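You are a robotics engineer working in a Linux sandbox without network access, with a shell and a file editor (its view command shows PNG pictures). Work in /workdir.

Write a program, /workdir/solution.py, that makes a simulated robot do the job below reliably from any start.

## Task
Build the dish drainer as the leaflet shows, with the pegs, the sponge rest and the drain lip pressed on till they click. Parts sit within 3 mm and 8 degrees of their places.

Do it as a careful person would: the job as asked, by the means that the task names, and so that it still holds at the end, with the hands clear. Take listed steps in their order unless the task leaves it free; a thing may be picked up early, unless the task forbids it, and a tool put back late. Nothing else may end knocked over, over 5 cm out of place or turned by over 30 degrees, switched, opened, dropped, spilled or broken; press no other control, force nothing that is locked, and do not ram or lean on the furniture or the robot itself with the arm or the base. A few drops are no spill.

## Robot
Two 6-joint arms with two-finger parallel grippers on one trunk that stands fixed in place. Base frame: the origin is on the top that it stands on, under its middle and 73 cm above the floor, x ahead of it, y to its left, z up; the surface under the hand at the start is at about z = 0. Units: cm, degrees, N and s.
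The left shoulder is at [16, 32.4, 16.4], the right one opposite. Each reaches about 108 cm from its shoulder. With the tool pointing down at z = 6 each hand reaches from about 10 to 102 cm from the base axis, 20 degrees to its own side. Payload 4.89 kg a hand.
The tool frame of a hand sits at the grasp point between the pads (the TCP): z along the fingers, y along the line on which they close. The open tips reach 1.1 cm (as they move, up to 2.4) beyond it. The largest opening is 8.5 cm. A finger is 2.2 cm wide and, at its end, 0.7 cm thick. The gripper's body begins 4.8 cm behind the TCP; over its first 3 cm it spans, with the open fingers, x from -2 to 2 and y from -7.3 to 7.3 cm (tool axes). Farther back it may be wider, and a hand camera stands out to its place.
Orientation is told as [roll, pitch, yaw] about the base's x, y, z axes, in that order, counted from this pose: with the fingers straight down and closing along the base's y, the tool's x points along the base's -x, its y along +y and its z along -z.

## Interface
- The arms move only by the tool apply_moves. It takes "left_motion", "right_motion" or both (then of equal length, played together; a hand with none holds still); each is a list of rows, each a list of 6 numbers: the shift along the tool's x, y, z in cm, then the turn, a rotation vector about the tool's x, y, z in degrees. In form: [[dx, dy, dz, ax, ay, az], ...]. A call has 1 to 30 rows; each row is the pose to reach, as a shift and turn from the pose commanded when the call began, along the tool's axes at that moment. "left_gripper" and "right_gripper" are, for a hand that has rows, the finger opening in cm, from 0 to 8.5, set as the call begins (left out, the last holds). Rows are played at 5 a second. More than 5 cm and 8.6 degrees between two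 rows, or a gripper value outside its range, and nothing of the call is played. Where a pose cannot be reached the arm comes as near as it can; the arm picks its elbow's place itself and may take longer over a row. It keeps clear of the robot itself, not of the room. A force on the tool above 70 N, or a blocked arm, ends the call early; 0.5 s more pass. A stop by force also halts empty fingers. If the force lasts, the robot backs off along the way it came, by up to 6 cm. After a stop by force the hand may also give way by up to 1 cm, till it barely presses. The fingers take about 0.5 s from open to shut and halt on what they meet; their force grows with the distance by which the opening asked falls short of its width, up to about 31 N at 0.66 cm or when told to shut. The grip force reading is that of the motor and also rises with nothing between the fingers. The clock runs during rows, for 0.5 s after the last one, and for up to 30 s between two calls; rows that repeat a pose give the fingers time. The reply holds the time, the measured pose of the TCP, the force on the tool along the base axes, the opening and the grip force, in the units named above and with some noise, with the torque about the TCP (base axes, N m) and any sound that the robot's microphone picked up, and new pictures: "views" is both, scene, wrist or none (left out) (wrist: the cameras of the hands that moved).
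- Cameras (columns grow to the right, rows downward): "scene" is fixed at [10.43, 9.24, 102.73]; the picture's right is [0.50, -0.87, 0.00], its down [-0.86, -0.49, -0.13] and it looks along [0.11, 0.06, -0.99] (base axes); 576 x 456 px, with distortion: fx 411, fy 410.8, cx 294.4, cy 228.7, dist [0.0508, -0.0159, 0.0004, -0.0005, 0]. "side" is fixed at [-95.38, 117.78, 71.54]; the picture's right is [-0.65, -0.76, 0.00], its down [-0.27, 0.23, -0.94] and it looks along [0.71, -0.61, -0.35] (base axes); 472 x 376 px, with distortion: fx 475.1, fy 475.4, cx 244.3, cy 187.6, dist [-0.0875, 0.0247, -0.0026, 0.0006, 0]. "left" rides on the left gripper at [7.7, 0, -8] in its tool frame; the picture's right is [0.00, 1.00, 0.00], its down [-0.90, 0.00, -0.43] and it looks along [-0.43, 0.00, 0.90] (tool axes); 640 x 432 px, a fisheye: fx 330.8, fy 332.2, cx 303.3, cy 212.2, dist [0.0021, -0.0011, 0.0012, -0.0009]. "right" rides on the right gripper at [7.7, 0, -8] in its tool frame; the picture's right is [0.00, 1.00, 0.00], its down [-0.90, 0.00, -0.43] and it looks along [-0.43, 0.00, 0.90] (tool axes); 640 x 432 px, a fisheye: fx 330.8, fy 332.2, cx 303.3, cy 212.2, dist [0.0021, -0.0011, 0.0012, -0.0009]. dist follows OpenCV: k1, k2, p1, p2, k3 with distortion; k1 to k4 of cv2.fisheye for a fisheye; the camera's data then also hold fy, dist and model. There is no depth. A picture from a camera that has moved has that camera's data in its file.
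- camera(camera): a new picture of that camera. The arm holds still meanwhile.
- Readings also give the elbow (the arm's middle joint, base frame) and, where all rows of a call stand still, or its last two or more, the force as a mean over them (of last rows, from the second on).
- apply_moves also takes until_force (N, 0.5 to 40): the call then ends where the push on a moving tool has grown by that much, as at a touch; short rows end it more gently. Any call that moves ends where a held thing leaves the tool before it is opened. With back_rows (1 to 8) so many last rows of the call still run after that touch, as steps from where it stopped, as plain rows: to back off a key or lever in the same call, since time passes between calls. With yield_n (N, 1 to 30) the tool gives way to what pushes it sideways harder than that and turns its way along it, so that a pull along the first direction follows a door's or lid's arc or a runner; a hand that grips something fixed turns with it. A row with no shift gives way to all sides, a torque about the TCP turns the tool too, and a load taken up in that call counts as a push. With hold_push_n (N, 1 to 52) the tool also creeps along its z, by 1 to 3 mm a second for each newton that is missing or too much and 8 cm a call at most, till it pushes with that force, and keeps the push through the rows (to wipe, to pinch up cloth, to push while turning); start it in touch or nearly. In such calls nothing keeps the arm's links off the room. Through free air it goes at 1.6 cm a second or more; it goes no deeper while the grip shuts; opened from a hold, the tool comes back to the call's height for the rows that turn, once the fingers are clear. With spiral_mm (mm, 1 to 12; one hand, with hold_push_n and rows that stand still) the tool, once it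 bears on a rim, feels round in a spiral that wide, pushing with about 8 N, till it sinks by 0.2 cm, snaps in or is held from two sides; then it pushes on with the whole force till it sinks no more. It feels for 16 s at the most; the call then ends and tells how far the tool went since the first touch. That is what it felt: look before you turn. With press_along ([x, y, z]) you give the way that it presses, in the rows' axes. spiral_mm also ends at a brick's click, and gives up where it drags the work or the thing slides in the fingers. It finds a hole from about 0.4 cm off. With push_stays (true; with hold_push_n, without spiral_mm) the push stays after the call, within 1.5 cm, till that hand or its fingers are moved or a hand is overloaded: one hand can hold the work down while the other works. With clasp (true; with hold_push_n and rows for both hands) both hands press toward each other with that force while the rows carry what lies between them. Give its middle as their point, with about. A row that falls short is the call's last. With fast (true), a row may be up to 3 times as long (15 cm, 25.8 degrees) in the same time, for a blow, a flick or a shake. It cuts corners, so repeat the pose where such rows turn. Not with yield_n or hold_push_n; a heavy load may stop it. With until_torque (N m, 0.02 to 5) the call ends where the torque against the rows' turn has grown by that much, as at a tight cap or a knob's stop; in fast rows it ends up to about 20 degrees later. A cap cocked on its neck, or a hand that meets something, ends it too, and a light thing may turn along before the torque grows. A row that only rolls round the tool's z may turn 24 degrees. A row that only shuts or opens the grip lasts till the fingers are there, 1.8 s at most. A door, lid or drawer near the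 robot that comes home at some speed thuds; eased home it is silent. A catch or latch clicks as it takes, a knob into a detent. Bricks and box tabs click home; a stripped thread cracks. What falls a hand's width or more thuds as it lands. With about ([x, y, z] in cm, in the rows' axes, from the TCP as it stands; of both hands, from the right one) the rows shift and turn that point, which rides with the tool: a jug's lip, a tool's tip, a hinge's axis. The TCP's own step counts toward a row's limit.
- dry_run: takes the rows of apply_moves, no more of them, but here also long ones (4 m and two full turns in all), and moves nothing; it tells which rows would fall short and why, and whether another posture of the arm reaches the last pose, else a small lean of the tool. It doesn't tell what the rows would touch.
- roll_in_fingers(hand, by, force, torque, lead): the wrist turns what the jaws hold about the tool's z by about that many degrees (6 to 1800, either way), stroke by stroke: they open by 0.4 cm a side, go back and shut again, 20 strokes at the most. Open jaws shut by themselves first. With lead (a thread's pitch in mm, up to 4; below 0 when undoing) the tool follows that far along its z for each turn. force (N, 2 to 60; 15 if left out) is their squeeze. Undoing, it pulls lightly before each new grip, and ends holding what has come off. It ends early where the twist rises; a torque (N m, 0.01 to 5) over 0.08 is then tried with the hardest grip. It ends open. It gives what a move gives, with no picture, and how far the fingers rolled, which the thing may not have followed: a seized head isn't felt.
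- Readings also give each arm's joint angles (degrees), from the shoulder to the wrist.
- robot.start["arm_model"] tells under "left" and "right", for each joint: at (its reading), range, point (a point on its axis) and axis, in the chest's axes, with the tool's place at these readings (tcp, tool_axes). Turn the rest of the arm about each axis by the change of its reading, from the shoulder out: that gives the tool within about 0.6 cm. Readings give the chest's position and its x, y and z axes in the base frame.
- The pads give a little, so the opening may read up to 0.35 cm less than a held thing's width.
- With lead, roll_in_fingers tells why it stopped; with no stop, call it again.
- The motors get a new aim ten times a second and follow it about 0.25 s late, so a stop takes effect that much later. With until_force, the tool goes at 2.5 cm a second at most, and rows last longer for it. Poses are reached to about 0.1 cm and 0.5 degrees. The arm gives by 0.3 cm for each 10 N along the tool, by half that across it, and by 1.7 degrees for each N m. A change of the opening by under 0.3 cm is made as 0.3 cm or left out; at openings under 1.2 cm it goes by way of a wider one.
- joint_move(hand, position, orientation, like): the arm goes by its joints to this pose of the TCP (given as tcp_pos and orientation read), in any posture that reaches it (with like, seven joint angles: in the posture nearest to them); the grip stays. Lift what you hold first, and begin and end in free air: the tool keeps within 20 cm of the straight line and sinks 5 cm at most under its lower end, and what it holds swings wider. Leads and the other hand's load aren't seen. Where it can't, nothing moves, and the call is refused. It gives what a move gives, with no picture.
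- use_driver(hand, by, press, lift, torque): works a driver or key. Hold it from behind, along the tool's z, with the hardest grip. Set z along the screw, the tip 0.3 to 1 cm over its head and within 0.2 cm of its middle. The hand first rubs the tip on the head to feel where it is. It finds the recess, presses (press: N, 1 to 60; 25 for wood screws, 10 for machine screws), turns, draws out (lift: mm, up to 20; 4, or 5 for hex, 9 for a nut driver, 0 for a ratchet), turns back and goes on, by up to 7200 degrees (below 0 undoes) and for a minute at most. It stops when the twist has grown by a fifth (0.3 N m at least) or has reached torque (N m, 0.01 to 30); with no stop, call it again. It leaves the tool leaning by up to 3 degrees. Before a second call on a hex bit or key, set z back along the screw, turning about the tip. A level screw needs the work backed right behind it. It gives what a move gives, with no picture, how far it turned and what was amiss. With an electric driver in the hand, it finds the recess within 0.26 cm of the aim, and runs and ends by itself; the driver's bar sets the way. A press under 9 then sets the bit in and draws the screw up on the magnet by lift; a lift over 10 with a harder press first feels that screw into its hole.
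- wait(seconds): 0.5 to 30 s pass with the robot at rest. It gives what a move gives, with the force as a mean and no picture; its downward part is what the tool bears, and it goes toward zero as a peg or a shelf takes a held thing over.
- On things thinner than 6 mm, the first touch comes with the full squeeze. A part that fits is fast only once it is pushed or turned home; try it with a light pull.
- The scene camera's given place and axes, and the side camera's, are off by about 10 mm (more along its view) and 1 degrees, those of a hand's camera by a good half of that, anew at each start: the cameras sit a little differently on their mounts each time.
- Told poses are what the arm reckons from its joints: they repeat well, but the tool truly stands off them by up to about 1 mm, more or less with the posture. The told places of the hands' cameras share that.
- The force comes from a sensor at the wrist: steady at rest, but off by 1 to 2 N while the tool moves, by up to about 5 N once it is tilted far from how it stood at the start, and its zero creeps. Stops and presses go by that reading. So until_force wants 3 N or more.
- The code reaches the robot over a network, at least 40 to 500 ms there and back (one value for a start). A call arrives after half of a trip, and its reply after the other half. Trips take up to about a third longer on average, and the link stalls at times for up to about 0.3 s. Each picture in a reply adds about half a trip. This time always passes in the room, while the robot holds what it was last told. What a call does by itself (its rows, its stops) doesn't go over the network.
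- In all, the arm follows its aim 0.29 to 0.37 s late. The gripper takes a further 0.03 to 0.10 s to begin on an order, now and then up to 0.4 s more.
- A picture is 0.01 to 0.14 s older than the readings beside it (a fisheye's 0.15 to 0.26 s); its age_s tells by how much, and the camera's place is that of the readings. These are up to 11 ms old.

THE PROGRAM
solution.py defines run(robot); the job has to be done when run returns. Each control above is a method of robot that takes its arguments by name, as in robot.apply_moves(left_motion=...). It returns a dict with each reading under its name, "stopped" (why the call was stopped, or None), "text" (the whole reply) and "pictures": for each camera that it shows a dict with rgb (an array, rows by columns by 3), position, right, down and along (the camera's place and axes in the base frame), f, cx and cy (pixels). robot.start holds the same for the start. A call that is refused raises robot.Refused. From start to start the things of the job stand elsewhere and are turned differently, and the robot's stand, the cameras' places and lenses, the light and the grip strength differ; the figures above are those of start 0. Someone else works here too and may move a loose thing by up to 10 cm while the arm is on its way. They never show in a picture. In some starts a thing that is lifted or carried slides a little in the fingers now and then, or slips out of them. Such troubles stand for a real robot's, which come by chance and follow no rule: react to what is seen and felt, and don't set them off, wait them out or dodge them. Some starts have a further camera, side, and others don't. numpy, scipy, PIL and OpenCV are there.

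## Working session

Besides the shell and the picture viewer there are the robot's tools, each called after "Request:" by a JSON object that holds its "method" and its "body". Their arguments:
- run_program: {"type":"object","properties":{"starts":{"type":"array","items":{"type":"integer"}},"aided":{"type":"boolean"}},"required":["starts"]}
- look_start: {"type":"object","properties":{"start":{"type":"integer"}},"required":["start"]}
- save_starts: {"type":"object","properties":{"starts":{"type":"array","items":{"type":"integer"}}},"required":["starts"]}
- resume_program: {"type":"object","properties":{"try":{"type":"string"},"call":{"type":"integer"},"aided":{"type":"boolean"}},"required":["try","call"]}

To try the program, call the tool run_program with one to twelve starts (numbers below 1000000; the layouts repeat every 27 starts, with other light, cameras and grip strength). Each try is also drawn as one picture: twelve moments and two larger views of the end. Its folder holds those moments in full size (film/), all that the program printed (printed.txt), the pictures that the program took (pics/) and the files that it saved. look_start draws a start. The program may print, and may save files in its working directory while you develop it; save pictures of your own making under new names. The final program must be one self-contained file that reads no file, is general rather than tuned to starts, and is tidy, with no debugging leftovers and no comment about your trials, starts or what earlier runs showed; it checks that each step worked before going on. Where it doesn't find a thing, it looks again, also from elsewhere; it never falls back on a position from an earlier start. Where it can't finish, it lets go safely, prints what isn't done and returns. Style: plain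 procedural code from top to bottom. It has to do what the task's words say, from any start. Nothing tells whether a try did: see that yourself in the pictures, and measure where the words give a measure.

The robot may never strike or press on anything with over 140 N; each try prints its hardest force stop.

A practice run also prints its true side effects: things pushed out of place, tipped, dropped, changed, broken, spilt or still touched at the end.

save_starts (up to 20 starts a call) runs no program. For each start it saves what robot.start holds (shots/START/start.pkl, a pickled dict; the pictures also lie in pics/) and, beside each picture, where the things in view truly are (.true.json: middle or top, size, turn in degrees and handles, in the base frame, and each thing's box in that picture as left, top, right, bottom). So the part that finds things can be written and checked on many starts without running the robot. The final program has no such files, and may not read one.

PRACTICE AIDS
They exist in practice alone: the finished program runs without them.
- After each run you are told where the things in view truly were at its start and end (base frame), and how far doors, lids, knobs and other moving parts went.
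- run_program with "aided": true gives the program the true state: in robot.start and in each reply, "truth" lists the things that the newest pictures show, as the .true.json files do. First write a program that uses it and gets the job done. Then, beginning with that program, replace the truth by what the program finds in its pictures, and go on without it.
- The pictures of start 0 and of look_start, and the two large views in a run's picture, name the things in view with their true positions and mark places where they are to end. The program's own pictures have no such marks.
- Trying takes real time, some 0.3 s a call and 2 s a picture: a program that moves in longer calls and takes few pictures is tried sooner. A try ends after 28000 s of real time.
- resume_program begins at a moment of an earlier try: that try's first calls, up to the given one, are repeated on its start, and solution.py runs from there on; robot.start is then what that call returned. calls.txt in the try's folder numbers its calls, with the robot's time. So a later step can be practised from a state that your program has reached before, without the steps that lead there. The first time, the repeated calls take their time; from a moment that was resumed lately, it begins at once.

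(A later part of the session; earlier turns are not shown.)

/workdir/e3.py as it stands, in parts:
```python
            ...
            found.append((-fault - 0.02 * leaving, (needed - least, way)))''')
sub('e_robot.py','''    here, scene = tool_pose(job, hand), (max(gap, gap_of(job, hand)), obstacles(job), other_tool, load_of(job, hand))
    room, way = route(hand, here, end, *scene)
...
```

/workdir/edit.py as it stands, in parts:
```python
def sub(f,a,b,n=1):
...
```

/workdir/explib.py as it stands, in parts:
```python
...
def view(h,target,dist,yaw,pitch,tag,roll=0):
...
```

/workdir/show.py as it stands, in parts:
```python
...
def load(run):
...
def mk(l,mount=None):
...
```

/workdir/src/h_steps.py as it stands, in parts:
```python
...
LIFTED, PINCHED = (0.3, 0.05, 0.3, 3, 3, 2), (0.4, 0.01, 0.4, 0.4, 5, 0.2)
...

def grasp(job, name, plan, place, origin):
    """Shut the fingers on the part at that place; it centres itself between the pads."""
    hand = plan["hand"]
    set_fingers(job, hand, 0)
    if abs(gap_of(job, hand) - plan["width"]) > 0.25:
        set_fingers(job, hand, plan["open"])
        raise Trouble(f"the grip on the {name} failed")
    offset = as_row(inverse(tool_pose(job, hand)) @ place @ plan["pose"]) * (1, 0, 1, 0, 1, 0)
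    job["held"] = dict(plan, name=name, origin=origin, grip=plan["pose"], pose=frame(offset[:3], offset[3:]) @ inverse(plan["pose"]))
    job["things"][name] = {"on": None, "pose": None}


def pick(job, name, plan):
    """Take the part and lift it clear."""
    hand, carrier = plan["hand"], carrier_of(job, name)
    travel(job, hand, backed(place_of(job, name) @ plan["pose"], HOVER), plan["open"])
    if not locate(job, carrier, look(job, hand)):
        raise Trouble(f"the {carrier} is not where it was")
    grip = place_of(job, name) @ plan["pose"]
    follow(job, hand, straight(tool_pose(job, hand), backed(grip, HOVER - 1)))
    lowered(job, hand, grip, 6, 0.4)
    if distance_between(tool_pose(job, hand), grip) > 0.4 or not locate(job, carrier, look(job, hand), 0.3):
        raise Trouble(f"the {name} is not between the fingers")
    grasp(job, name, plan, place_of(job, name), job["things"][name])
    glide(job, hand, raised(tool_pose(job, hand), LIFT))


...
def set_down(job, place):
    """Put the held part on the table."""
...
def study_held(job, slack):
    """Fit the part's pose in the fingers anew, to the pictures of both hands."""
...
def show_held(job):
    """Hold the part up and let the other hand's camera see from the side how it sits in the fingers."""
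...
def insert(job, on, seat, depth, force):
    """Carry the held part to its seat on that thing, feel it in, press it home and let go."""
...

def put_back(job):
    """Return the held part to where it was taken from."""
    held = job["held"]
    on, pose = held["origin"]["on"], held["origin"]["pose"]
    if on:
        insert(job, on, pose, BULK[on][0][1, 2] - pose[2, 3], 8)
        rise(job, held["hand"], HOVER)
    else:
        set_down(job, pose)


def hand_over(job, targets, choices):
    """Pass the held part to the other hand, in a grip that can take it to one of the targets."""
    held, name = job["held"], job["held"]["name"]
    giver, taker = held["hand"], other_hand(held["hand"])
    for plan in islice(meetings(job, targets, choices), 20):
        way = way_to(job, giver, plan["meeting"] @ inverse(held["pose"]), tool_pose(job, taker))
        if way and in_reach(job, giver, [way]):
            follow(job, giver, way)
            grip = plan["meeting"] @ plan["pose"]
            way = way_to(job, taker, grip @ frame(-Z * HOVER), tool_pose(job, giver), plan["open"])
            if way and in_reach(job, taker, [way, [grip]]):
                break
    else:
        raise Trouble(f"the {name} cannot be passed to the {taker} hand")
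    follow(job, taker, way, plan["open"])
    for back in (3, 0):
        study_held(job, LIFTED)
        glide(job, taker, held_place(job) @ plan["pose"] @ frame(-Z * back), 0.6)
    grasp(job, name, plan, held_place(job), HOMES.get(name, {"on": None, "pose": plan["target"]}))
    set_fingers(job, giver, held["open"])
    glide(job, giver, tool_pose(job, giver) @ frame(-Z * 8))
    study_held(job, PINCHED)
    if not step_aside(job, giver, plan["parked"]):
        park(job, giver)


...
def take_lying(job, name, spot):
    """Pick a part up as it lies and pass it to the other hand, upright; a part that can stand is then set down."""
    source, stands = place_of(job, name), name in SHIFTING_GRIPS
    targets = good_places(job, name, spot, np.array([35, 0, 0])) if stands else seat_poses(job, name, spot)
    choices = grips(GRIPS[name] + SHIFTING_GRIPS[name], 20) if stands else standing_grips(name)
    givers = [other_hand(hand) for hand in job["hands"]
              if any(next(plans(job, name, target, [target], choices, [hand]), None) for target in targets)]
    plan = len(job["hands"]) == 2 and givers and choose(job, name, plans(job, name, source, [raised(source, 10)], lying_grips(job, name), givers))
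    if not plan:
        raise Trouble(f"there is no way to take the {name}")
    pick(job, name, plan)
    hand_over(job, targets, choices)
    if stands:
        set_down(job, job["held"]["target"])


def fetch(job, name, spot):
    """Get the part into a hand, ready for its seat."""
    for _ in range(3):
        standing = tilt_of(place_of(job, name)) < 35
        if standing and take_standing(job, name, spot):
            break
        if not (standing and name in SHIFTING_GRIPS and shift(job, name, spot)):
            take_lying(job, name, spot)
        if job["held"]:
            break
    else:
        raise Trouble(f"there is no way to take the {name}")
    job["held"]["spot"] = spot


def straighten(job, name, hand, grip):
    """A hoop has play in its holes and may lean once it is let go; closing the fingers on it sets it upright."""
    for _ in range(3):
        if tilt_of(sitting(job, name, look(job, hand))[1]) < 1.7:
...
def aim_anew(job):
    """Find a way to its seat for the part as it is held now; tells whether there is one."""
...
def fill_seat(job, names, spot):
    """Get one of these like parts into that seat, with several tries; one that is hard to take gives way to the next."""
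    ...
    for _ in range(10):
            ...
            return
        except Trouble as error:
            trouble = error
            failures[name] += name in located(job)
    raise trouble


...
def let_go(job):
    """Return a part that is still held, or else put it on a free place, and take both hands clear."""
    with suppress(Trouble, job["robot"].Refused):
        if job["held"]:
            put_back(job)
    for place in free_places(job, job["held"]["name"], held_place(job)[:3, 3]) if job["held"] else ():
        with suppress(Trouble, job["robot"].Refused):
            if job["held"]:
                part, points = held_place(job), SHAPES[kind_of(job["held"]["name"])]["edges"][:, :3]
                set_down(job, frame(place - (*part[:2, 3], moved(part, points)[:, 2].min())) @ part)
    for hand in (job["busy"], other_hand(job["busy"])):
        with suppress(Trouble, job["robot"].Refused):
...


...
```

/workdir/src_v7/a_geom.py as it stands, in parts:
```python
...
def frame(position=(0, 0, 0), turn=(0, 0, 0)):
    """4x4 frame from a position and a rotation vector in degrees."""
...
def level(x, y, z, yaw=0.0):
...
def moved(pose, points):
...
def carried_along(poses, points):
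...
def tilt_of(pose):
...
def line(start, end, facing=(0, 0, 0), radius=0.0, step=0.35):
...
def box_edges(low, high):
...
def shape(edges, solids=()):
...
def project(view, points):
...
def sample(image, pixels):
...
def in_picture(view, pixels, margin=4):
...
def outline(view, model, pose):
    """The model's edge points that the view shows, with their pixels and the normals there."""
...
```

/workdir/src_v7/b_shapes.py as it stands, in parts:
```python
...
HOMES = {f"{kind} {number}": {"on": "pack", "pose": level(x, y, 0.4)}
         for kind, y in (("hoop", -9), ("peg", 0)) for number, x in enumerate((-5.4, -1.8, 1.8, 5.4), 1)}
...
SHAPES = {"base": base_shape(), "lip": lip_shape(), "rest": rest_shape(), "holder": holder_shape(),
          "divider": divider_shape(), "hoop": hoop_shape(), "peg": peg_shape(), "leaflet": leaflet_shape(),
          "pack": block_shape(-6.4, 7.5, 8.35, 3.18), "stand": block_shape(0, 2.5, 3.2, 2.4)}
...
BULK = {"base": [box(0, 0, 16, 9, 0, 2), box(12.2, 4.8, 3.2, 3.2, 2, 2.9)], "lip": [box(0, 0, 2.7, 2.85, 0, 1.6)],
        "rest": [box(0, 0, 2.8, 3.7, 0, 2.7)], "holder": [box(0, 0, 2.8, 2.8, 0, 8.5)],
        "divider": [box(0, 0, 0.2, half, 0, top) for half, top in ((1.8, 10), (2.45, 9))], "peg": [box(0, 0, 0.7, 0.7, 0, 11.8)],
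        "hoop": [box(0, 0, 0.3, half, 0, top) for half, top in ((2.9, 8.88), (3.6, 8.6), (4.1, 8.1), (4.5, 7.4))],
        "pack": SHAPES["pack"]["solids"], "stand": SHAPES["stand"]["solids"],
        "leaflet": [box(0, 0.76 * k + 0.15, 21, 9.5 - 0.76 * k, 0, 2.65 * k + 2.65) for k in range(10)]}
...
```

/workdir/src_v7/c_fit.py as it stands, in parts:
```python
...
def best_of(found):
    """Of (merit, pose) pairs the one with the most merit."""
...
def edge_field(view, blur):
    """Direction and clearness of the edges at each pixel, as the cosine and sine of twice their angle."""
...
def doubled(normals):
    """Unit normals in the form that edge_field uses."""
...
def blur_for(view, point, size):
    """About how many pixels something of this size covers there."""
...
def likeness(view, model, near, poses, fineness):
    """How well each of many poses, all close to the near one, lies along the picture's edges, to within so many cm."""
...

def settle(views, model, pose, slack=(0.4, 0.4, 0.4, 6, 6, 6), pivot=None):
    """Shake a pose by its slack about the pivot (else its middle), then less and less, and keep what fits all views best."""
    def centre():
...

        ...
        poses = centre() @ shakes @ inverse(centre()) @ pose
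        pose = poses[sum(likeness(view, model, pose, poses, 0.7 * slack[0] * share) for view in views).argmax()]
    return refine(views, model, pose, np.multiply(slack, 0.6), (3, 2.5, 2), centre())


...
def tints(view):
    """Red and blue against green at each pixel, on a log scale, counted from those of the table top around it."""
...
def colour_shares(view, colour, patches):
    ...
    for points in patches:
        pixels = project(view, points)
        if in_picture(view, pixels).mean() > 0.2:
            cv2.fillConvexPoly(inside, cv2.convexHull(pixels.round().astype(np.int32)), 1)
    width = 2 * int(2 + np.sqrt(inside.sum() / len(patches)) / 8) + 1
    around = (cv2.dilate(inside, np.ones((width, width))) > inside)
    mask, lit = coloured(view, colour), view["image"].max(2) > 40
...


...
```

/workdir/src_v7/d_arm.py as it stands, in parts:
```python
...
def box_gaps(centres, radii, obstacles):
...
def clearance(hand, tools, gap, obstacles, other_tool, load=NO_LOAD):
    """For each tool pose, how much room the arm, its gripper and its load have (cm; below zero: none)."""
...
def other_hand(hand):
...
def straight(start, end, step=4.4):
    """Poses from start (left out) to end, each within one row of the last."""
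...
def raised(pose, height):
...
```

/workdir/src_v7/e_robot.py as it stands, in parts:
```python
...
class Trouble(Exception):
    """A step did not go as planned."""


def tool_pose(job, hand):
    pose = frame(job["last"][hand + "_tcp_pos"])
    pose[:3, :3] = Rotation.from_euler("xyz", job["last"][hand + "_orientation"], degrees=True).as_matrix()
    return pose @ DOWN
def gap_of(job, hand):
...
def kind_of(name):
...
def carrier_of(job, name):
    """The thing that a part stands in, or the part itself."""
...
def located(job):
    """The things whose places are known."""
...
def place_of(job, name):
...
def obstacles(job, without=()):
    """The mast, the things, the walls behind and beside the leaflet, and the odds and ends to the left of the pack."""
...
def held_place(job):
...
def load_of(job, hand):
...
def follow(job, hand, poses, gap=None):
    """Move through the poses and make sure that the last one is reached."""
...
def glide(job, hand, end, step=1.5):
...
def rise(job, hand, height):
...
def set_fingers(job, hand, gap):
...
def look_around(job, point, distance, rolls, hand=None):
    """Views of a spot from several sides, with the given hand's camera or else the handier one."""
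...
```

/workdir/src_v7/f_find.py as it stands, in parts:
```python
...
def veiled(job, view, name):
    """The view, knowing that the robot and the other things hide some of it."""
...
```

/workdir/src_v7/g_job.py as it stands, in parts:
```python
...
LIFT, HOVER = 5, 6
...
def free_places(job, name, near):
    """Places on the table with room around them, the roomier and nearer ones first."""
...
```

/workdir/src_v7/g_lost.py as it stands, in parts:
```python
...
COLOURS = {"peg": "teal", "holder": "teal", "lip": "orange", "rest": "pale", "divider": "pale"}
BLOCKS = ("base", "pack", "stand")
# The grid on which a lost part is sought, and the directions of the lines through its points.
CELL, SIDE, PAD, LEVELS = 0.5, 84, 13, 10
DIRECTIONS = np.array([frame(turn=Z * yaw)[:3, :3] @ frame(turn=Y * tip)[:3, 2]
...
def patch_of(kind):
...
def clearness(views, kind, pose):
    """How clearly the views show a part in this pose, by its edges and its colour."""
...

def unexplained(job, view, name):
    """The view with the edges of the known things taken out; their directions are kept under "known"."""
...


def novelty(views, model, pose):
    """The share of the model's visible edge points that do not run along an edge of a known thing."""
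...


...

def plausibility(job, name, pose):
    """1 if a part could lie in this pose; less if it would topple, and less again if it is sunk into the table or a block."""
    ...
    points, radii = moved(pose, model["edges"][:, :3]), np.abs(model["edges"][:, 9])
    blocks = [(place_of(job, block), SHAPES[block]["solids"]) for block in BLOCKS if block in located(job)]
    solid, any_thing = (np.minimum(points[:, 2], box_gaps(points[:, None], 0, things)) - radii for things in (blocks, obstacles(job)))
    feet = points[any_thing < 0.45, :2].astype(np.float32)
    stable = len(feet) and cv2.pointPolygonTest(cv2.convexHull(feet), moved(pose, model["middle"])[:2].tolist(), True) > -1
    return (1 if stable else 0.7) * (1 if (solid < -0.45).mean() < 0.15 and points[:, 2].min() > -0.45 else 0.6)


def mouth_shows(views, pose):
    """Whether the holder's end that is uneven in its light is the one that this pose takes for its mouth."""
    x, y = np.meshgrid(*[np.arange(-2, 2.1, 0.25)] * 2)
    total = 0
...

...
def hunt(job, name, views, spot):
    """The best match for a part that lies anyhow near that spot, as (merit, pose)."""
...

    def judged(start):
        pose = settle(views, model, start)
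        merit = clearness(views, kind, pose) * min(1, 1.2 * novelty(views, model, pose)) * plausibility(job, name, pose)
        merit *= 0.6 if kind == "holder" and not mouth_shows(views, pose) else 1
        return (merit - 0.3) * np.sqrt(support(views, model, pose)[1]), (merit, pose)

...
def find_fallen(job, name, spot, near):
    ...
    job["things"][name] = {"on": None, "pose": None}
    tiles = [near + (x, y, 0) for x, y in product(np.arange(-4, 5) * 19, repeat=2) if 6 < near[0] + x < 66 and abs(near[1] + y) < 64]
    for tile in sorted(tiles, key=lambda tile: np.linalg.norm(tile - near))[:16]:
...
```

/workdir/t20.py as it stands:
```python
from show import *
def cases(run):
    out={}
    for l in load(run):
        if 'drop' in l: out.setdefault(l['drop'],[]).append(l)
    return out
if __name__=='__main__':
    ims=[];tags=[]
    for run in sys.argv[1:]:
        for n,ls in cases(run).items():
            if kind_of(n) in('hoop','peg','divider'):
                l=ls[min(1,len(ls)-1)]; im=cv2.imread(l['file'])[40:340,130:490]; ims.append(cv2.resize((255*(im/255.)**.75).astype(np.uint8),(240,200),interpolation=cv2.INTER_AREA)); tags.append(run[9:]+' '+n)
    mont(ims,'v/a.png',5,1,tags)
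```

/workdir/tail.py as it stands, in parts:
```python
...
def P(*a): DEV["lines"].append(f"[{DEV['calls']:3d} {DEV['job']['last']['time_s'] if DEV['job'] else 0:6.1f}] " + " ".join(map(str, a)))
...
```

```bash
cd /workdir && sed -n '/^def in_picture/,/^def outline/p' src/a_geom.py | head -50; grep -n "^FIXTURES" -B1 -A2 src/*.py; cat > t44.py <<'EOF'
"""t44.py [pos|neg|all] [kind] [step]: replay hunts"""
from show import *
import multiprocessing as mp
H=pickle.load(open('hunts_029.pkl','rb'))
if os.environ.get('SET'): exec(os.environ['SET'])
def one(i):
    o=H[i]; job=copy.deepcopy(o['ls'][-1]['state']); k=kind_of(o['name'])
    m,p=hunt(job,o['name'],[mk(l) for l in o['ls']],o['spot'].copy()); t=o['true']
    mid=moved(p,(BULK[k][0][0]+BULK[k][0][1])/2)
    e=np.linalg.norm(t['centre']-mid) if t else 99; dt=abs(min(tilt_of(p),180-tilt_of(p))-min(t['tilt'],180-t['tilt'])) if t else 99
    return i,m,e,dt
import copy
if __name__=='__main__':
    mode=sys.argv[1]; kind=sys.argv[2] if len(sys.argv)>2 else ''; step=int(sys.argv[3]) if len(sys.argv)>3 else 1
    idx=[i for i,o in enumerate(H) if o['name'].startswith(kind.strip('*')) and (o['pos'] if mode=='pos' else not o['pos'] and o['merit']>.36)][::step]
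    with mp.Pool(2) as P: R=P.map(one,idx,1)
    last=None
    for i,m,e,dt in R:
        o=H[i]; key=(o['run'],o['name'])
        if key!=last: print('\n',o['run'][9:],o['name'],end=': '); last=key
        print('%d>%d'%(100*o['merit'],100*m)+(' e%.1f/%d'%(e,dt) if e<6 else ' X'),end=' | ')
    print(); g=[r for r in R if r[2]<.35 and r[3]<4]; print('good',len(g),'of',len(R),'mean merit %.2f'%np.mean([r[1] for r in R]))
EOF
time python t44.py pos peg 2
```

```text
def in_picture(view, pixels, margin=4):
    height, width = view["image"].shape[:2]
    inside = (pixels > margin).all(-1) & (pixels < (width - margin, height - margin)).all(-1)
    return inside & (np.linalg.norm(pixels - view["centre"], axis=-1) < 345)


def blocked(points, eye, solids):
    """Which points are hidden from the eye by the boxes."""
    result = np.zeros(points.shape[:-1], bool)
    ray = eye - points + 1e-9
    for low, high in solids:
        a, b = (low + 0.04 - points) / ray, (high - 0.04 - points) / ray
        enter, leave = np.minimum(a, b).max(-1), np.maximum(a, b).min(-1)
        result |= (enter < leave) & (leave > 0) & (enter < 1)
    return result


def unhidden(view, points):
    seen = in_picture(view, project(view, points))
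    for pose, solids in view["hidden"]:
        back = inverse(pose)
        seen &= ~blocked(moved(back, points), moved(back, view["camera"][:3, 3]), solids)
    return seen


def outline(view, model, pose):
src/f_find.py-9-         "rest": ("pale", 2.2, 5.5, 2, 0.25, 180, 6)}
src/f_find.py:10:FIXTURES = [box(*FEET[hand][:2], 6.5, 6.5, 0, 22) for hand in HANDS] + [box(-2, 0, 6, 4.5, 0, 12)]
src/f_find.py-11-# Two rounds of high places for the right hand to look from (mirrored for the left): x, y, z, yaw, pitch.
src/f_find.py-12-LOOKOUTS = ([(37, -15, 50, 0, 28), (36, -5, 48, 0, -25), (37, -42, 50, 0, 28)],

 0 peg 3: 76>75 e0.1/0 | 
 13 peg 3: 65>65 e0.1/0 | 
 15 peg 3: 91>91 e0.1/0 | 
 16 peg 3: 28>29 e1.8/20 | 35>23 X | 67>68 e0.1/3 | 
 17 peg 3: 42>44 e0.5/10 | 50>49 e0.2/1 | 41>30 e0.3/1 | 53>54 e0.3/0 | 50>44 e0.2/1 | 45>33 e1.0/5 | 32>45 e0.2/3 | 35>35 e0.5/3 | 48>35 e0.4/3 | 
 19 peg 3: 81>78 e0.4/0 | 68>67 e0.0/1 | 
 2 peg 3: 61>60 e0.1/0 | 
 20 peg 3: 78>79 e0.1/0 | 81>80 e0.0/0 | 79>78 e0.3/0 | 79>78 e0.3/0 | 
 3 peg 3: 70>68 e0.1/0 | 
good 16 of 23 mean merit 0.57
real	2m8.827s
user	4m4.310s
sys	0m2.656s
```

```bash
cd /workdir && python - <<'EOF'
from edit import sub
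sub('a_geom.py','''    seen = in_picture(view, project(view, points))
    for pose, solids in view["hidden"]:''','''    pixels = project(view, points)
    seen = in_picture(view, pixels)
    if "blind" in view:
        seen &= sample(view["blind"], pixels) < 0.5
    for pose, solids in view["hidden"]:''')
sub('c_fit.py','''def settle(views, model, pose, slack=(0.4, 0.4, 0.4, 6, 6, 6), pivot=None):
    """Shake a pose by its slack about the pivot (else its middle), then less and less, and keep what fits all views best."""''',
'''def settle(views, model, pose, slack=(0.4, 0.4, 0.4, 6, 6, 6), pivot=None, burden=lambda poses: 0):
    """Shake a pose by its slack about the pivot (else its middle), less and less, and keep what fits best for its burden."""''')
sub('c_fit.py','''        pose = poses[sum(likeness(view, model, pose, poses, 0.7 * slack[0] * share) for view in views).argmax()]
''','''        fits = np.mean([likeness(view, model, pose, poses, 0.7 * slack[0] * share) for view in views], 0)
        pose = poses[(fits - burden(poses)).argmax()]
''')
s=open('src/g_lost.py').read()
a=s.index('def unexplained('); b=s.index('def novelty(')
s=s[:a]+'''def cover(view, job, names):
    """A mask of what these things cover in the picture."""
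    mask = np.zeros(view["image"].shape[:2], np.float32)
    for name in names:
        pixels = project(view, moved(place_of(job, name), patch_of(kind_of(name))))
        if in_picture(view, pixels).any():
            cv2.fillConvexPoly(mask, cv2.convexHull(pixels.round().astype(np.int32)), 1)
    return cv2.dilate(mask, np.ones((7, 7)))


def unexplained(job, view, name):
    """The view without the leaflet's print and without the known things' edges (kept under "known") and colours."""
    field, known = edge_field(view, 0), np.zeros_like(edge_field(view, 0))
    for other in located(job):
        model, place = SHAPES[kind_of(other)], place_of(job, other)
        if other in BLOCKS:
            model = shape([model["edges"]] + [box_edges(*solid) for solid in BULK[other]], model["solids"])
        _, pixels, normals, _ = outline(veiled(job, view, other), model, place)
        for pixel, along, direction in zip(pixels, normals[:, ::-1] * (1, -1) * blur_for(view, place[:3, 3], 0.5), doubled(normals)):
            cv2.line(known, *np.round([pixel - along, pixel + along]).astype(int).tolist(), direction.tolist(), 5)
    new = (field * known).sum(2, keepdims=True) < 0.6 * np.linalg.norm(field, axis=2, keepdims=True)
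    blind = cover(view, job, {"leaflet"} & set(located(job)))
    alike = cover(view, job, [other for other in located(job) if COLOURS.get(kind_of(other), 0) == COLOURS.get(kind_of(name))])
    cache = {0: field * new, "tints": tints(view) * (1 - np.maximum(blind, alike))[..., None]}
    return dict(veiled(job, view, name), known=known, blind=blind, cache=cache)


'''+s[b:]
a=s.index('def plausibility('); b=s.index('def mouth_shows(')
s=s[:a]+'''def heights_over(things, edges, poses):
    """How far these edge points of a part, in each of the poses, are above the table or outside the things."""
    points = carried_along(np.array(poses), edges[:, :3])
    return np.minimum(points[..., 2], box_gaps(points.reshape(-1, 1, 3), 0, things).reshape(points.shape[:2])) - np.abs(edges[:, 9])


def plausibility(job, model, blocks, pose):
    """1 if a part could lie in this pose; less if it would topple, and less again if it is sunk into the table or a block."""
    points = moved(pose, model["edges"][:, :3])
    solid, any_thing = (heights_over(things, model["edges"], [pose])[0] for things in (blocks, obstacles(job)))
    feet = points[any_thing < 0.45, :2].astype(np.float32)
    stable = len(feet) and cv2.pointPolygonTest(cv2.convexHull(feet), moved(pose, model["middle"])[:2].tolist(), True) > -1
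    return (1 if stable else 0.7) * (1 if (solid < -0.45).mean() < 0.15 and points[:, 2].min() > -0.45 else 0.6)


'''+s[b:]
open('src/g_lost.py','w').write(s)
sub('g_lost.py','''
    def judged(start):
        pose = settle(views, model, start)
        merit = clearness(views, kind, pose) * min(1, 1.2 * novelty(views, model, pose)) * plausibility(job, name, pose)
''','''    blocks = [(place_of(job, block), SHAPES[block]["solids"]) for block in BLOCKS if block in located(job)]

    def weight(poses):
        sunk = -heights_over(blocks, model["edges"][::len(model["edges"]) // 24], poses)
        return GRAV * carried_along(poses, [model["middle"]])[:, 0, 2] + HARD * np.clip(sunk, 0, 0.5).mean(1)

    def judged(start):
        pose = settle(views, model, start, burden=weight)
        merit = clearness(views, kind, pose) * min(1, 1.2 * novelty(views, model, pose)) * plausibility(job, model, blocks, pose)
''')
sub('g_lost.py','BLOCKS = ("base", "pack", "stand")\n','BLOCKS = ("base", "pack", "stand")\nGRAV, HARD = 0.08, 2\n')
EOF
grep -n "def carried_along" -A3 src/*.py; grep -n "def sample" -A8 src/a_geom.py; time python t44.py pos peg 2; time python t44.py neg '*' 5
```

```text
src/a_geom.py:37:def carried_along(poses, points):
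src/a_geom.py-38-    return points[:, :3] @ poses[:, :3, :3].transpose(0, 2, 1) + poses[:, None, :3, 3]
src/a_geom.py-39-
src/a_geom.py-40-
135:def sample(image, pixels):
136-    pixels = pixels.astype(np.float32)
137-    return cv2.remap(image, pixels[..., 0], pixels[..., 1], cv2.INTER_LINEAR)
138-
139-
140-def in_picture(view, pixels, margin=4):
141-    height, width = view["image"].shape[:2]
142-    inside = (pixels > margin).all(-1) & (pixels < (width - margin, height - margin)).all(-1)
143-    return inside & (np.linalg.norm(pixels - view["centre"], axis=-1) < 345)multiprocessing.pool.RemoteTraceback: 
"""
Traceback (most recent call last):
  File "/workdir/t44.py", line 8, in one
    m,p=hunt(job,o['name'],[mk(l) for l in o['ls']],o['spot'].copy()); t=o['true']
        ~~~~^^^^^^^^^^^^^^^^^^^^^^^^^^^^^^^^^^^^^^^^^^^^^^^^^^^^^^^^^
  File "/workdir/src/g_lost.py", line 176, in hunt
    fitted = [judged(pose) for pose in candidates(views, kind, spot)]
              ~~~~~~^^^^^^
  File "/workdir/src/g_lost.py", line 171, in judged
    pose = settle(views, model, start, burden=weight)
  File "/workdir/src/c_fit.py", line 112, in settle
    fits = np.mean([likeness(view, model, pose, poses, 0.7 * slack[0] * share) for view in views], 0)
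                    ~~~~~~~~^^^^^^^^^^^^^^^^^^^^^^^^^^^^^^^^^^^^^^^^^^^^^^^^^^
  File "/workdir/src/c_fit.py", line 94, in likeness
    points, _, _, index = outline(view, model, near)
                          ~~~~~~~^^^^^^^^^^^^^^^^^^^
  File "/workdir/src/a_geom.py", line 176, in outline
    seen &= ~blocked(points, eye, model["solids"]) & unhidden(view, moved(pose, points))
                                                     ~~~~~~~~^^^^^^^^^^^^^^^^^^^^^^^^^^^
  File "/workdir/src/a_geom.py", line 161, in unhidden
    seen &= sample(view["blind"], pixels) < 0.5
ValueError: non-broadcastable output operand with shape (94,) doesn't match the broadcast shape (94,94)
"""

The above exception was the direct cause of the following exception:

Traceback (most recent call last):
  File "/workdir/t44.py", line 16, in <module>
    with mp.Pool(2) as P: R=P.map(one,idx,1)
                            ~~~~~^^^^^^^^^^^
ValueError: non-broadcastable output operand with shape (94,) doesn't match the broadcast shape (94,94)

real	1m10.149s
user	2m8.695s
sys	0m2.623s
multiprocessing.pool.RemoteTraceback: 
"""
Traceback (most recent call last):
  File "/workdir/t44.py", line 8, in one
    m,p=hunt(job,o['name'],[mk(l) for l in o['ls']],o['spot'].copy()); t=o['true']
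        ~~~~^^^^^^^^^^^^^^^^^^^^^^^^^^^^^^^^^^^^^^^^^^^^^^^^^^^^^^^^^
  File "/workdir/src/g_lost.py", line 176, in hunt
    fitted = [judged(pose) for pose in candidates(views, kind, spot)]
              ~~~~~~^^^^^^
  File "/workdir/src/g_lost.py", line 171, in judged
    pose = settle(views, model, start, burden=weight)
  File "/workdir/src/c_fit.py", line 112, in settle
    fits = np.mean([likeness(view, model, pose, poses, 0.7 * slack[0] * share) for view in views], 0)
                    ~~~~~~~~^^^^^^^^^^^^^^^^^^^^^^^^^^^^^^^^^^^^^^^^^^^^^^^^^^
  File "/workdir/src/c_fit.py", line 94, in likeness
    points, _, _, index = outline(view, model, near)
                          ~~~~~~~^^^^^^^^^^^^^^^^^^^
  File "/workdir/src/a_geom.py", line 176, in outline
    seen &= ~blocked(points, eye, model["solids"]) & unhidden(view, moved(pose, points))
                                                     ~~~~~~~~^^^^^^^^^^^^^^^^^^^^^^^^^^^
  File "/workdir/src/a_geom.py", line 161, in unhidden
    seen &= sample(view["blind"], pixels) < 0.5
ValueError: non-broadcastable output operand with shape (94,) doesn't match the broadcast shape (94,94)
"""

The above exception was the direct cause of the following exception:

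Traceback (most recent call last):
  File "/workdir/t44.py", line 16, in <module>
    with mp.Pool(2) as P: R=P.map(one,idx,1)
                            ~~~~~^^^^^^^^^^^
ValueError: non-broadcastable output operand with shape (94,) doesn't match the broadcast shape (94,94)

real	1m3.761s
user	1m59.378s
sys	0m1.994s
```

```bash
cd /workdir && python - <<'EOF'
from edit import sub
sub('a_geom.py','''seen &= sample(view["blind"], pixels) < 0.5''','''seen &= sample(view["blind"], pixels).reshape(seen.shape) < 0.5''')
sub('g_lost.py','carried_along(poses, [model["middle"]])','carried_along(poses, model["middle"][None])')
EOF
timeout 100 python t44.py pos peg 30 2>&1 | tail -3 && time python t44.py pos peg 2 2>&1 | tail -12; time python t44.py neg '*' 5 2>&1 | tail -12
```

```text
 0 peg 3: 76>78 e0.1/0 | 
 19 peg 3: 81>80 e0.4/0 | 
good 1 of 2 mean merit 0.79

 0 peg 3: 76>78 e0.1/0 | 
 13 peg 3: 65>65 e0.1/0 | 
 15 peg 3: 91>91 e0.1/0 | 
 16 peg 3: 28>46 e0.7/0 | 35>37 e0.6/0 | 67>68 e0.0/0 | 
 17 peg 3: 42>54 e0.2/0 | 50>49 e0.3/0 | 41>54 e0.1/1 | 53>54 e0.3/1 | 50>48 e0.2/0 | 45>51 e0.1/1 | 32>47 e0.3/2 | 35>49 e0.2/0 | 48>47 e0.1/2 | 
 19 peg 3: 81>80 e0.4/0 | 68>67 e0.0/1 | 
 2 peg 3: 61>58 e0.1/0 | 
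 20 peg 3: 78>78 e0.0/0 | 81>81 e0.0/0 | 79>81 e0.0/0 | 79>82 e0.1/0 | 
 3 peg 3: 70>73 e0.1/0 | 
good 20 of 23 mean merit 0.63

 13 hoop 2: 49>41 X | 
 14 peg 3: 53>0 X | 
 16 peg 3: 59>0 X | 41>0 X | 54>0 X | 64>0 X | 40>0 X | 45>0 X | 41>0 X | 60>0 X | 
 17 peg 3: 39>35 X | 
 19 hoop 2: 52>15 X | 61>21 X | 49>11 X | 49>17 X | 47>42 X | 51>15 X | 50>51 X | 48>15 X | 47>3 X | 45>25 X | 
good 0 of 21 mean merit 0.14
real	2m10.076s
user	4m5.587s
sys	0m1.681s

real	1m57.662s
user	3m39.775s
sys	0m2.076s
```

```bash
cd /workdir && time python t44.py pos hoop 1 2>&1 | tail -16; cat t21.py | head -30; time python t35.py 2>&1 | tail -30
```

```text
 1 hoop 2: 79>77 e0.1/0 | 74>74 e0.1/1 | 
 13 hoop 2: 64>68 e0.2/0 | 59>61 e0.2/0 | 
 16 hoop 2: 69>68 e0.2/1 | 63>62 e0.1/0 | 
 17 hoop 2: 68>68 e0.1/0 | 64>67 e0.1/0 | 78>77 e0.2/2 | 57>52 e0.2/1 | 62>62 e0.2/1 | 59>56 e0.1/0 | 65>64 e0.2/0 | 55>56 e0.2/1 | 
 19 hoop 2: 65>64 e0.1/1 | 69>68 e0.1/1 | 63>63 e0.2/0 | 56>57 e0.2/1 | 
 3 hoop 2: 75>74 e0.2/0 | 70>73 e0.1/0 | 57>57 e0.1/0 | 
good 21 of 21 mean merit 0.66
from t20 import *
def errs(kind,pose,T):
    m=moved(pose,dict(lip=(0,0,.8),rest=(0,0,1.4),holder=(0,0,4.3),divider=(0,0,5.1),hoop=(0,0,4.45),peg=(0,0,5.9))[kind])
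    c=[t for t in T if t['name'].endswith(kind)]
    if not c: return 99,0
    t=min(c,key=lambda t:np.linalg.norm(t['centre']-m)); return np.linalg.norm(t['centre']-m), t['tilt']
import dev
_best=best_of; LAST=[]
def bo(found):
    found=list(found); LAST[:]=found; return _best(found)
dev.best_of=bo
if __name__=='__main__':
  for run in sys.argv[1:]:
    known={}; out=[]
    for n,ls in cases(run).items():
        if os.environ.get('K') and kind_of(n) not in os.environ['K']: continue
        job=ls[0]['state']; job['things'].update(known); T=[t for l in ls for t in l['truth']]; t0=time.time()
        best=hunt(job,n,[mk(l) for l in ls],ls[0]['place'][:3,3]*(1,1,0))
        k=kind_of(n); e=errs(k,best[1],T)
        if e[0]<1: known[n]={'on':None,'pose':best[1]}
        print(run[9:],n,'%.0fs'%(time.time()-t0),'best %.2f err %.2f tilt %.0f/%d |'%(best[0],e[0],tilt_of(best[1]),e[1]),' '.join('%.1f/%.0f/%.0f%s'%(r[0],100*r[1][0],tilt_of(r[1][1]),'*' if errs(k,r[1][1],T)[0]<.5 else '') for r in sorted(LAST,key=lambda r:-r[0])[:8]),flush=True)
        out.append((n,best[1]))
    pickle.dump(out,open(f'v/{run}.pkl','wb'))
5 holder 15s 80 e0.1 t1/0 | 12.4 vs 4.4/51 far 0
5 divider 16s 80 e0.1 t110/112 | 9.8 vs 5.7/59 far 0
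5 hoop 1 12s 39 e18.2 t90/0 | 1.3 vs 1.3/39 far 39
5 peg 1 13s 82 e0.1 t107/106 | 7.0 vs 1.6/42 far 22
5 hoop 2 11s 35 e2.7 t92/0 | 0.8 vs 0.8/35 far 28
5 peg 2 13s 86 e0.1 t1/0 | 6.3 vs 1.4/42 far 23
5 hoop 3 13s 63 e0.2 t76/76 | 5.5 vs 2.4/44 far 0
5 peg 3 12s 83 e0.1 t1/0 | 6.6 vs 1.6/44 far 14
6 lip 18s 83 e0.0 t33/33 | 12.0 vs 3.6/52 far 0
6 rest 15s 70 e0.1 t1/0 | 8.0 vs 3.3/48 far 0
6 holder 14s 71 e0.1 t22/21 | 9.2 vs 4.0/51 far 17
6 divider 14s 88 e0.1 t93/93 | 10.3 vs 9.0/81 far 0
6 hoop 1 13s 62 e0.1 t90/90 | 5.3 vs 0.4/33 far 0
6 peg 1 14s 78 e0.1 t111/111 | 6.6 vs 0.1/31 far 0
6 hoop 2 11s 21 e7.2 t97/54 | -1.4 vs -1.4/21 far 21
6 peg 2 14s 66 e0.1 t87/89 | 5.0 vs 3.7/57 far 20
6 hoop 3 12s 82 e0.1 t94/94 | 8.7 vs 5.4/62 far 0
6 peg 3 13s 75 e0.1 t96/96 | 6.3 vs 3.8/58 far 12
19 lip 16s 85 e0.0 t1/0 | 12.3 vs 6.9/72 far 0
19 rest 15s 65 e0.1 t2/0 | 6.6 vs 5.2/60 far 0
19 holder 15s 76 e0.0 t0/0 | 10.0 vs 4.2/47 far 0
19 divider 14s 87 e0.2 t112/113 | 11.3 vs 5.4/58 far 0
19 hoop 1 12s 54 e0.1 t101/97 | 4.0 vs 2.9/48 far 0
19 peg 1 13s 84 e0.1 t0/0 | 6.7 vs 2.3/49 far 17
19 hoop 2 12s 58 e0.2 t82/85 | 4.6 vs 1.9/42 far 0
19 peg 2 9s 11 e7.2 t58/89 | -2.1 vs -2.1/11 far 11
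19 hoop 3 12s 76 e0.1 t89/89 | 6.2 vs 4.2/58 far 29
19 peg 3 13s 54 e1.2 t99/99 | 3.3 vs 3.3/54 far 25
20 holder 15s 78 e0.1 t0/0 | 11.6 vs 3.8/50 far 0
20 divider 14s 90 e0.2 t90/90 | 11.7 vs 2.9/45 far 45
real	2m13.202s
user	4m7.724s
sys	0m2.631s

real	4m13.013s
user	6m47.089s
sys	0m3.035s
```

```bash
cd /workdir && python - <<'EOF'
from edit import sub
sub('g_lost.py','GRAV, HARD = 0.08, 2\n','')
sub('g_lost.py','GRAV * carried','0.08 * carried')
sub('g_lost.py','HARD * np.clip','2 * np.clip')
s=open('src/g_lost.py').read()
a=s.index('    tiles = [near + (x, y, 0)')
s=s[:a]+'''    tiles = sorted(np.array(list(product((11, 30, 49), range(-57, 58, 19), [0])), float), key=lambda tile: np.linalg.norm(tile - near))
    for rolls, tile in product(((-70, 0, 70), (-35, 35, 110)), [near] + tiles[:15]):
        for distance, needed in ((32, 0.3), (25, 0.38), (22, 0.44)):
            views = look_around(job, tile, distance, rolls)
            merit, pose = hunt(job, name, views, tile) if len(views) > 1 else (0, None)
            if merit < needed:
                break
            tile = moved(pose, middle) * (1, 1, 0)
            if distance == 22 or distance == 25 and merit > 0.55:
                job["things"][name]["pose"] = pose
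                return
    raise Lost(f"the {name} is nowhere to be seen")
'''
open('src/g_lost.py','w').write(s)
sub('e_robot.py','''    """A step did not go as planned."""
''','''    """A step did not go as planned."""


class Lost(Trouble):
    """A thing was sought everywhere in vain."""
''')
sub('h_steps.py','''            return
        except Trouble as error:
            trouble = error
''','''            return
        except Lost:
            raise
        except Trouble as error:
            trouble = error
''')
# origin, way out, put back
sub('h_steps.py','''def pick(job, name, plan):
    """Take the part and lift it clear."""
    hand, carrier = plan["hand"], carrier_of(job, name)
''','''def way_out(job, hand):
    """The way up for a part that lay: straight, or first aside where it would catch under something."""
    tool, ways = tool_pose(job, hand), []
    for reach, heading in [(0, 0), *product((3, 6), range(0, 360, 45))]:
        drawn = frame(moved(level(0, 0, 0.5, heading), X * reach)) @ tool
        way = straight(tool, drawn, 1) + straight(drawn, raised(drawn, 11), 1)
        room = clearance(hand, way, gap_of(job, hand), obstacles(job), tool_pose(job, other_hand(hand)), load_of(job, hand))
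        ways.append((np.minimum(room, 0).sum() - 0.15 * reach, way))
    return best_of(ways)[1]


def pick(job, name, plan):
    """Take the part and lift it clear."""
    hand, carrier = plan["hand"], carrier_of(job, name)
''')
sub('h_steps.py','''    grasp(job, name, plan, place_of(job, name), job["things"][name])
    glide(job, hand, raised(tool_pose(job, hand), LIFT))
''','''    grasp(job, name, plan, place_of(job, name), place_of(job, name))
    if tilt_of(job["held"]["rested"]) > 35:
        follow(job, hand, way_out(job, hand))
    else:
        glide(job, hand, raised(tool_pose(job, hand), LIFT))
''')
sub('h_steps.py','''def grasp(job, name, plan, place, origin):
    """Shut the fingers on the part at that place; it centres itself between the pads."""''','''def grasp(job, name, plan, place, rested):
    """Shut the fingers on the part at that place, which centres it; rested is a pose in which this grip can set it down."""''')
sub('h_steps.py','name=name, origin=origin, grip','name=name, rested=rested, grip')
s=open('src/h_steps.py').read()
a=s.index('def put_back('); b=s.index('def hand_over(')
s=s[:a]+'''def lay_down(job):
    """Put the held part on a free place on the table."""
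    name, part = job["held"]["name"], job["held"]["rested"]
    model = SHAPES[kind_of(name)]
    underside = np.r_[moved(part, model["middle"])[:2], moved(part, model["edges"][:, :3])[:, 2].min()]
    for place in free_places(job, name, held_place(job)[:3, 3]):
        with suppress(Trouble):
            if job["held"]:
                set_down(job, frame(place - underside) @ part)
    if job["held"]:
        raise Trouble(f"there is no room to put the {name} down")


def put_back(job):
    """Return a part that is held by its top to its slot, if it has one; else put it on the table."""
    held = job["held"]
    if held["name"] in HOMES and "spot" in held:
        on, pose = HOMES[held["name"]]["on"], HOMES[held["name"]]["pose"]
        insert(job, on, pose, BULK[on][0][1, 2] - pose[2, 3], 8)
        rise(job, held["hand"], HOVER)
    else:
        lay_down(job)


'''+s[b:]
open('src/h_steps.py','w').write(s)
sub('h_steps.py','''    grasp(job, name, plan, held_place(job), HOMES.get(name, {"on": None, "pose": plan["target"]}))
    set_fingers(job, giver, held["open"])
    glide(job, giver, tool_pose(job, giver) @ frame(-Z * 8))
    study_held(job, PINCHED)
''','''    grasp(job, name, plan, held_place(job), plan["target"])
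    set_fingers(job, giver, held["open"])
    glide(job, giver, tool_pose(job, giver) @ frame(-Z * 8))
''')
sub('h_steps.py','''    if stands:
        set_down(job, job["held"]["target"])
''','''    if stands:
        show_held(job)
        set_down(job, job["held"]["target"])
''')
sub('h_steps.py','''    """Get the part into a hand, ready for its seat."""
    for _ in range(3):
''','''    """Get the part into a hand, ready for its seat. How a thin part sits that did not come from its slot is seen from the side."""
    astray = name in HOMES and not job["things"][name]["on"]
    for _ in range(3):
''')
sub('h_steps.py','''    job["held"]["spot"] = spot


''','''    job["held"]["spot"] = spot
    if astray and not aim_anew(job):
        raise Trouble(f"there is no way to the seat with the {name} held so")


''')
sub('h_steps.py','''    for place in free_places(job, job["held"]["name"], held_place(job)[:3, 3]) if job["held"] else ():
        with suppress(Trouble, job["robot"].Refused):
            if job["held"]:
                part, points = held_place(job), SHAPES[kind_of(job["held"]["name"])]["edges"][:, :3]
                set_down(job, frame(place - (*part[:2, 3], moved(part, points)[:, 2].min())) @ part)
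''','')
sub('h_steps.py','''    with suppress(Trouble, job["robot"].Refused):
        if job["held"]:
            put_back(job)
''','''    for means in (put_back, lay_down):
        with suppress(Trouble, job["robot"].Refused):
            if job["held"]:
                means(job)
''')
EOF
grep -n "origin" src/*.py; sed -n '/^def recover/,/^# ---/p;/^def show_held/,/^def align/p;/^def aim_anew/,/^def recover/p' src/h_steps.py
```

```text
src/b_shapes.py:4:# Each part's frame has its origin under its middle, z up.
src/g_lost.py:98:    """All the ways in which a part can lie, coarsely, with its middle over the origin and its lowest point at z = 0."""
def show_held(job):
    """Hold the part up and let the other hand's camera see from the side how it sits in the fingers."""
    hand, other = job["held"]["hand"], other_hand(job["held"]["hand"])
    park(job, hand)
    middle, across = moved(held_place(job), SHAPES[kind_of(job["held"]["name"])]["middle"]), tool_pose(job, hand)[:3, 1]
    ends = [aimed(job, other, middle, distance, roll, pitch) for distance in (22, 28) for roll in range(-60, 61, 20) for pitch in (-45, -25)]
    if other in job["hands"] and look_from(job, other, sorted(ends, key=lambda end: -abs(across @ (end @ job["mounts"][other])[:3, 2]))):
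        study_held(job, PINCHED)


def align(job, on, seat, height):
def aim_anew(job):
    """Find a way to its seat for the part as it is held now; tells whether there is one."""
    show_held(job)
    held, hand = job["held"], job["held"]["hand"]
    name = held["name"]
    grip = grip_of(inverse(held["pose"]), held["lean"], held["width"])
    for plan in islice(plans(job, name, held_place(job), seat_poses(job, name, held["spot"]), [grip], [hand]), 4):
        if step_aside(job, other_hand(hand), plan["parked"]):
            end = plan["target"] @ plan["pose"]
            way = way_to(job, hand, raised(end, FITS[kind_of(name)][0] + 1.5), plan["parked"])
            if way and in_reach(job, hand, [way, [end]]):
                held["target"] = plan["target"]
                return True
    return False


def recover(job, name, spot):
def recover(job, name, spot):
    """Get back to a state from which the step can be tried anew."""
    draw_back(job)
    thing, held = job["things"][name], job["held"]
    if held or thing["on"] == "base":
        if not find_again(job, "base", place_of(job, "base")[:3, 3]):
            raise Trouble("the base is nowhere to be seen")
        if held:
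            held["retry"] = "spot" in held and not held.get("retry")
            if not (held["retry"] and aim_anew(job)):
                put_back(job)
    elif thing["pose"] is None:
        find_fallen(job, name, spot, job["missed at"])
    else:
        carrier, place = carrier_of(job, name), place_of(job, name)
        if not (carrier in SIGNS and tilt_of(place) < 3 and place[2, 3] < 1 and find_again(job, carrier, place_of(job, carrier)[:3, 3])):
            find_fallen(job, name, spot, place[:3, 3])


# ---------------------------------------------------------------- the job
```

```bash
cd /workdir && python mk.py && python -c "import ast;ast.parse(open('solution.py').read())" && wc -l src/*.py && python -m pyflakes solution.py 2>&1 | head; cp -r src src_v8; ls
```

```text
  203 src/a_geom.py
  101 src/b_shapes.py
  181 src/c_fit.py
  154 src/d_arm.py
  261 src/e_robot.py
  150 src/f_find.py
  165 src/g_job.py
  201 src/g_lost.py
  545 src/h_steps.py
 1961 total
python3.13: No module named pyflakes
an.py
ba.py
ba2.py
cal8.pkl
cal8b.pkl
cl.py
dev.py
drop_tail.py
dry.pkl
e1.py
e2.py
e3.py
edit.py
exp_tail.py
explib.py
geo.py
hunts_029.pkl
inj_tail.py
lay.py
lg.py
meas.py
meas2.py
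meas3.py
mk.py
mk.sh
mont.py
mount8.pkl
o1.txt
o2.txt
pics
runs
shots
show.py
solution.py
src
src_v1
src_v2
src_v3
src_v4
src_v5
src_v6
src_v7
src_v8
start0
t1.py
t10.py
t11.py
t12.py
t13.py
t14.py
t15.py
t16.py
t17.py
t18.py
t19.py
t2.py
t20.py
t21.py
t22.py
t23.py
t24.py
t25.py
t26.py
t27.py
t28.py
t29.py
t3.py
t30.py
t30b.py
t31.py
t32.py
t33.py
t34.py
t35.py
t36.py
t37.py
t38.py
t39.py
t4.py
t40.py
t41.py
t42.py
t43.py
t44.py
t5.py
t6.py
t7.py
t8.py
t9.py
tab.py
tail.py
v
vis0.py
x_tip.py
xlib.py
```

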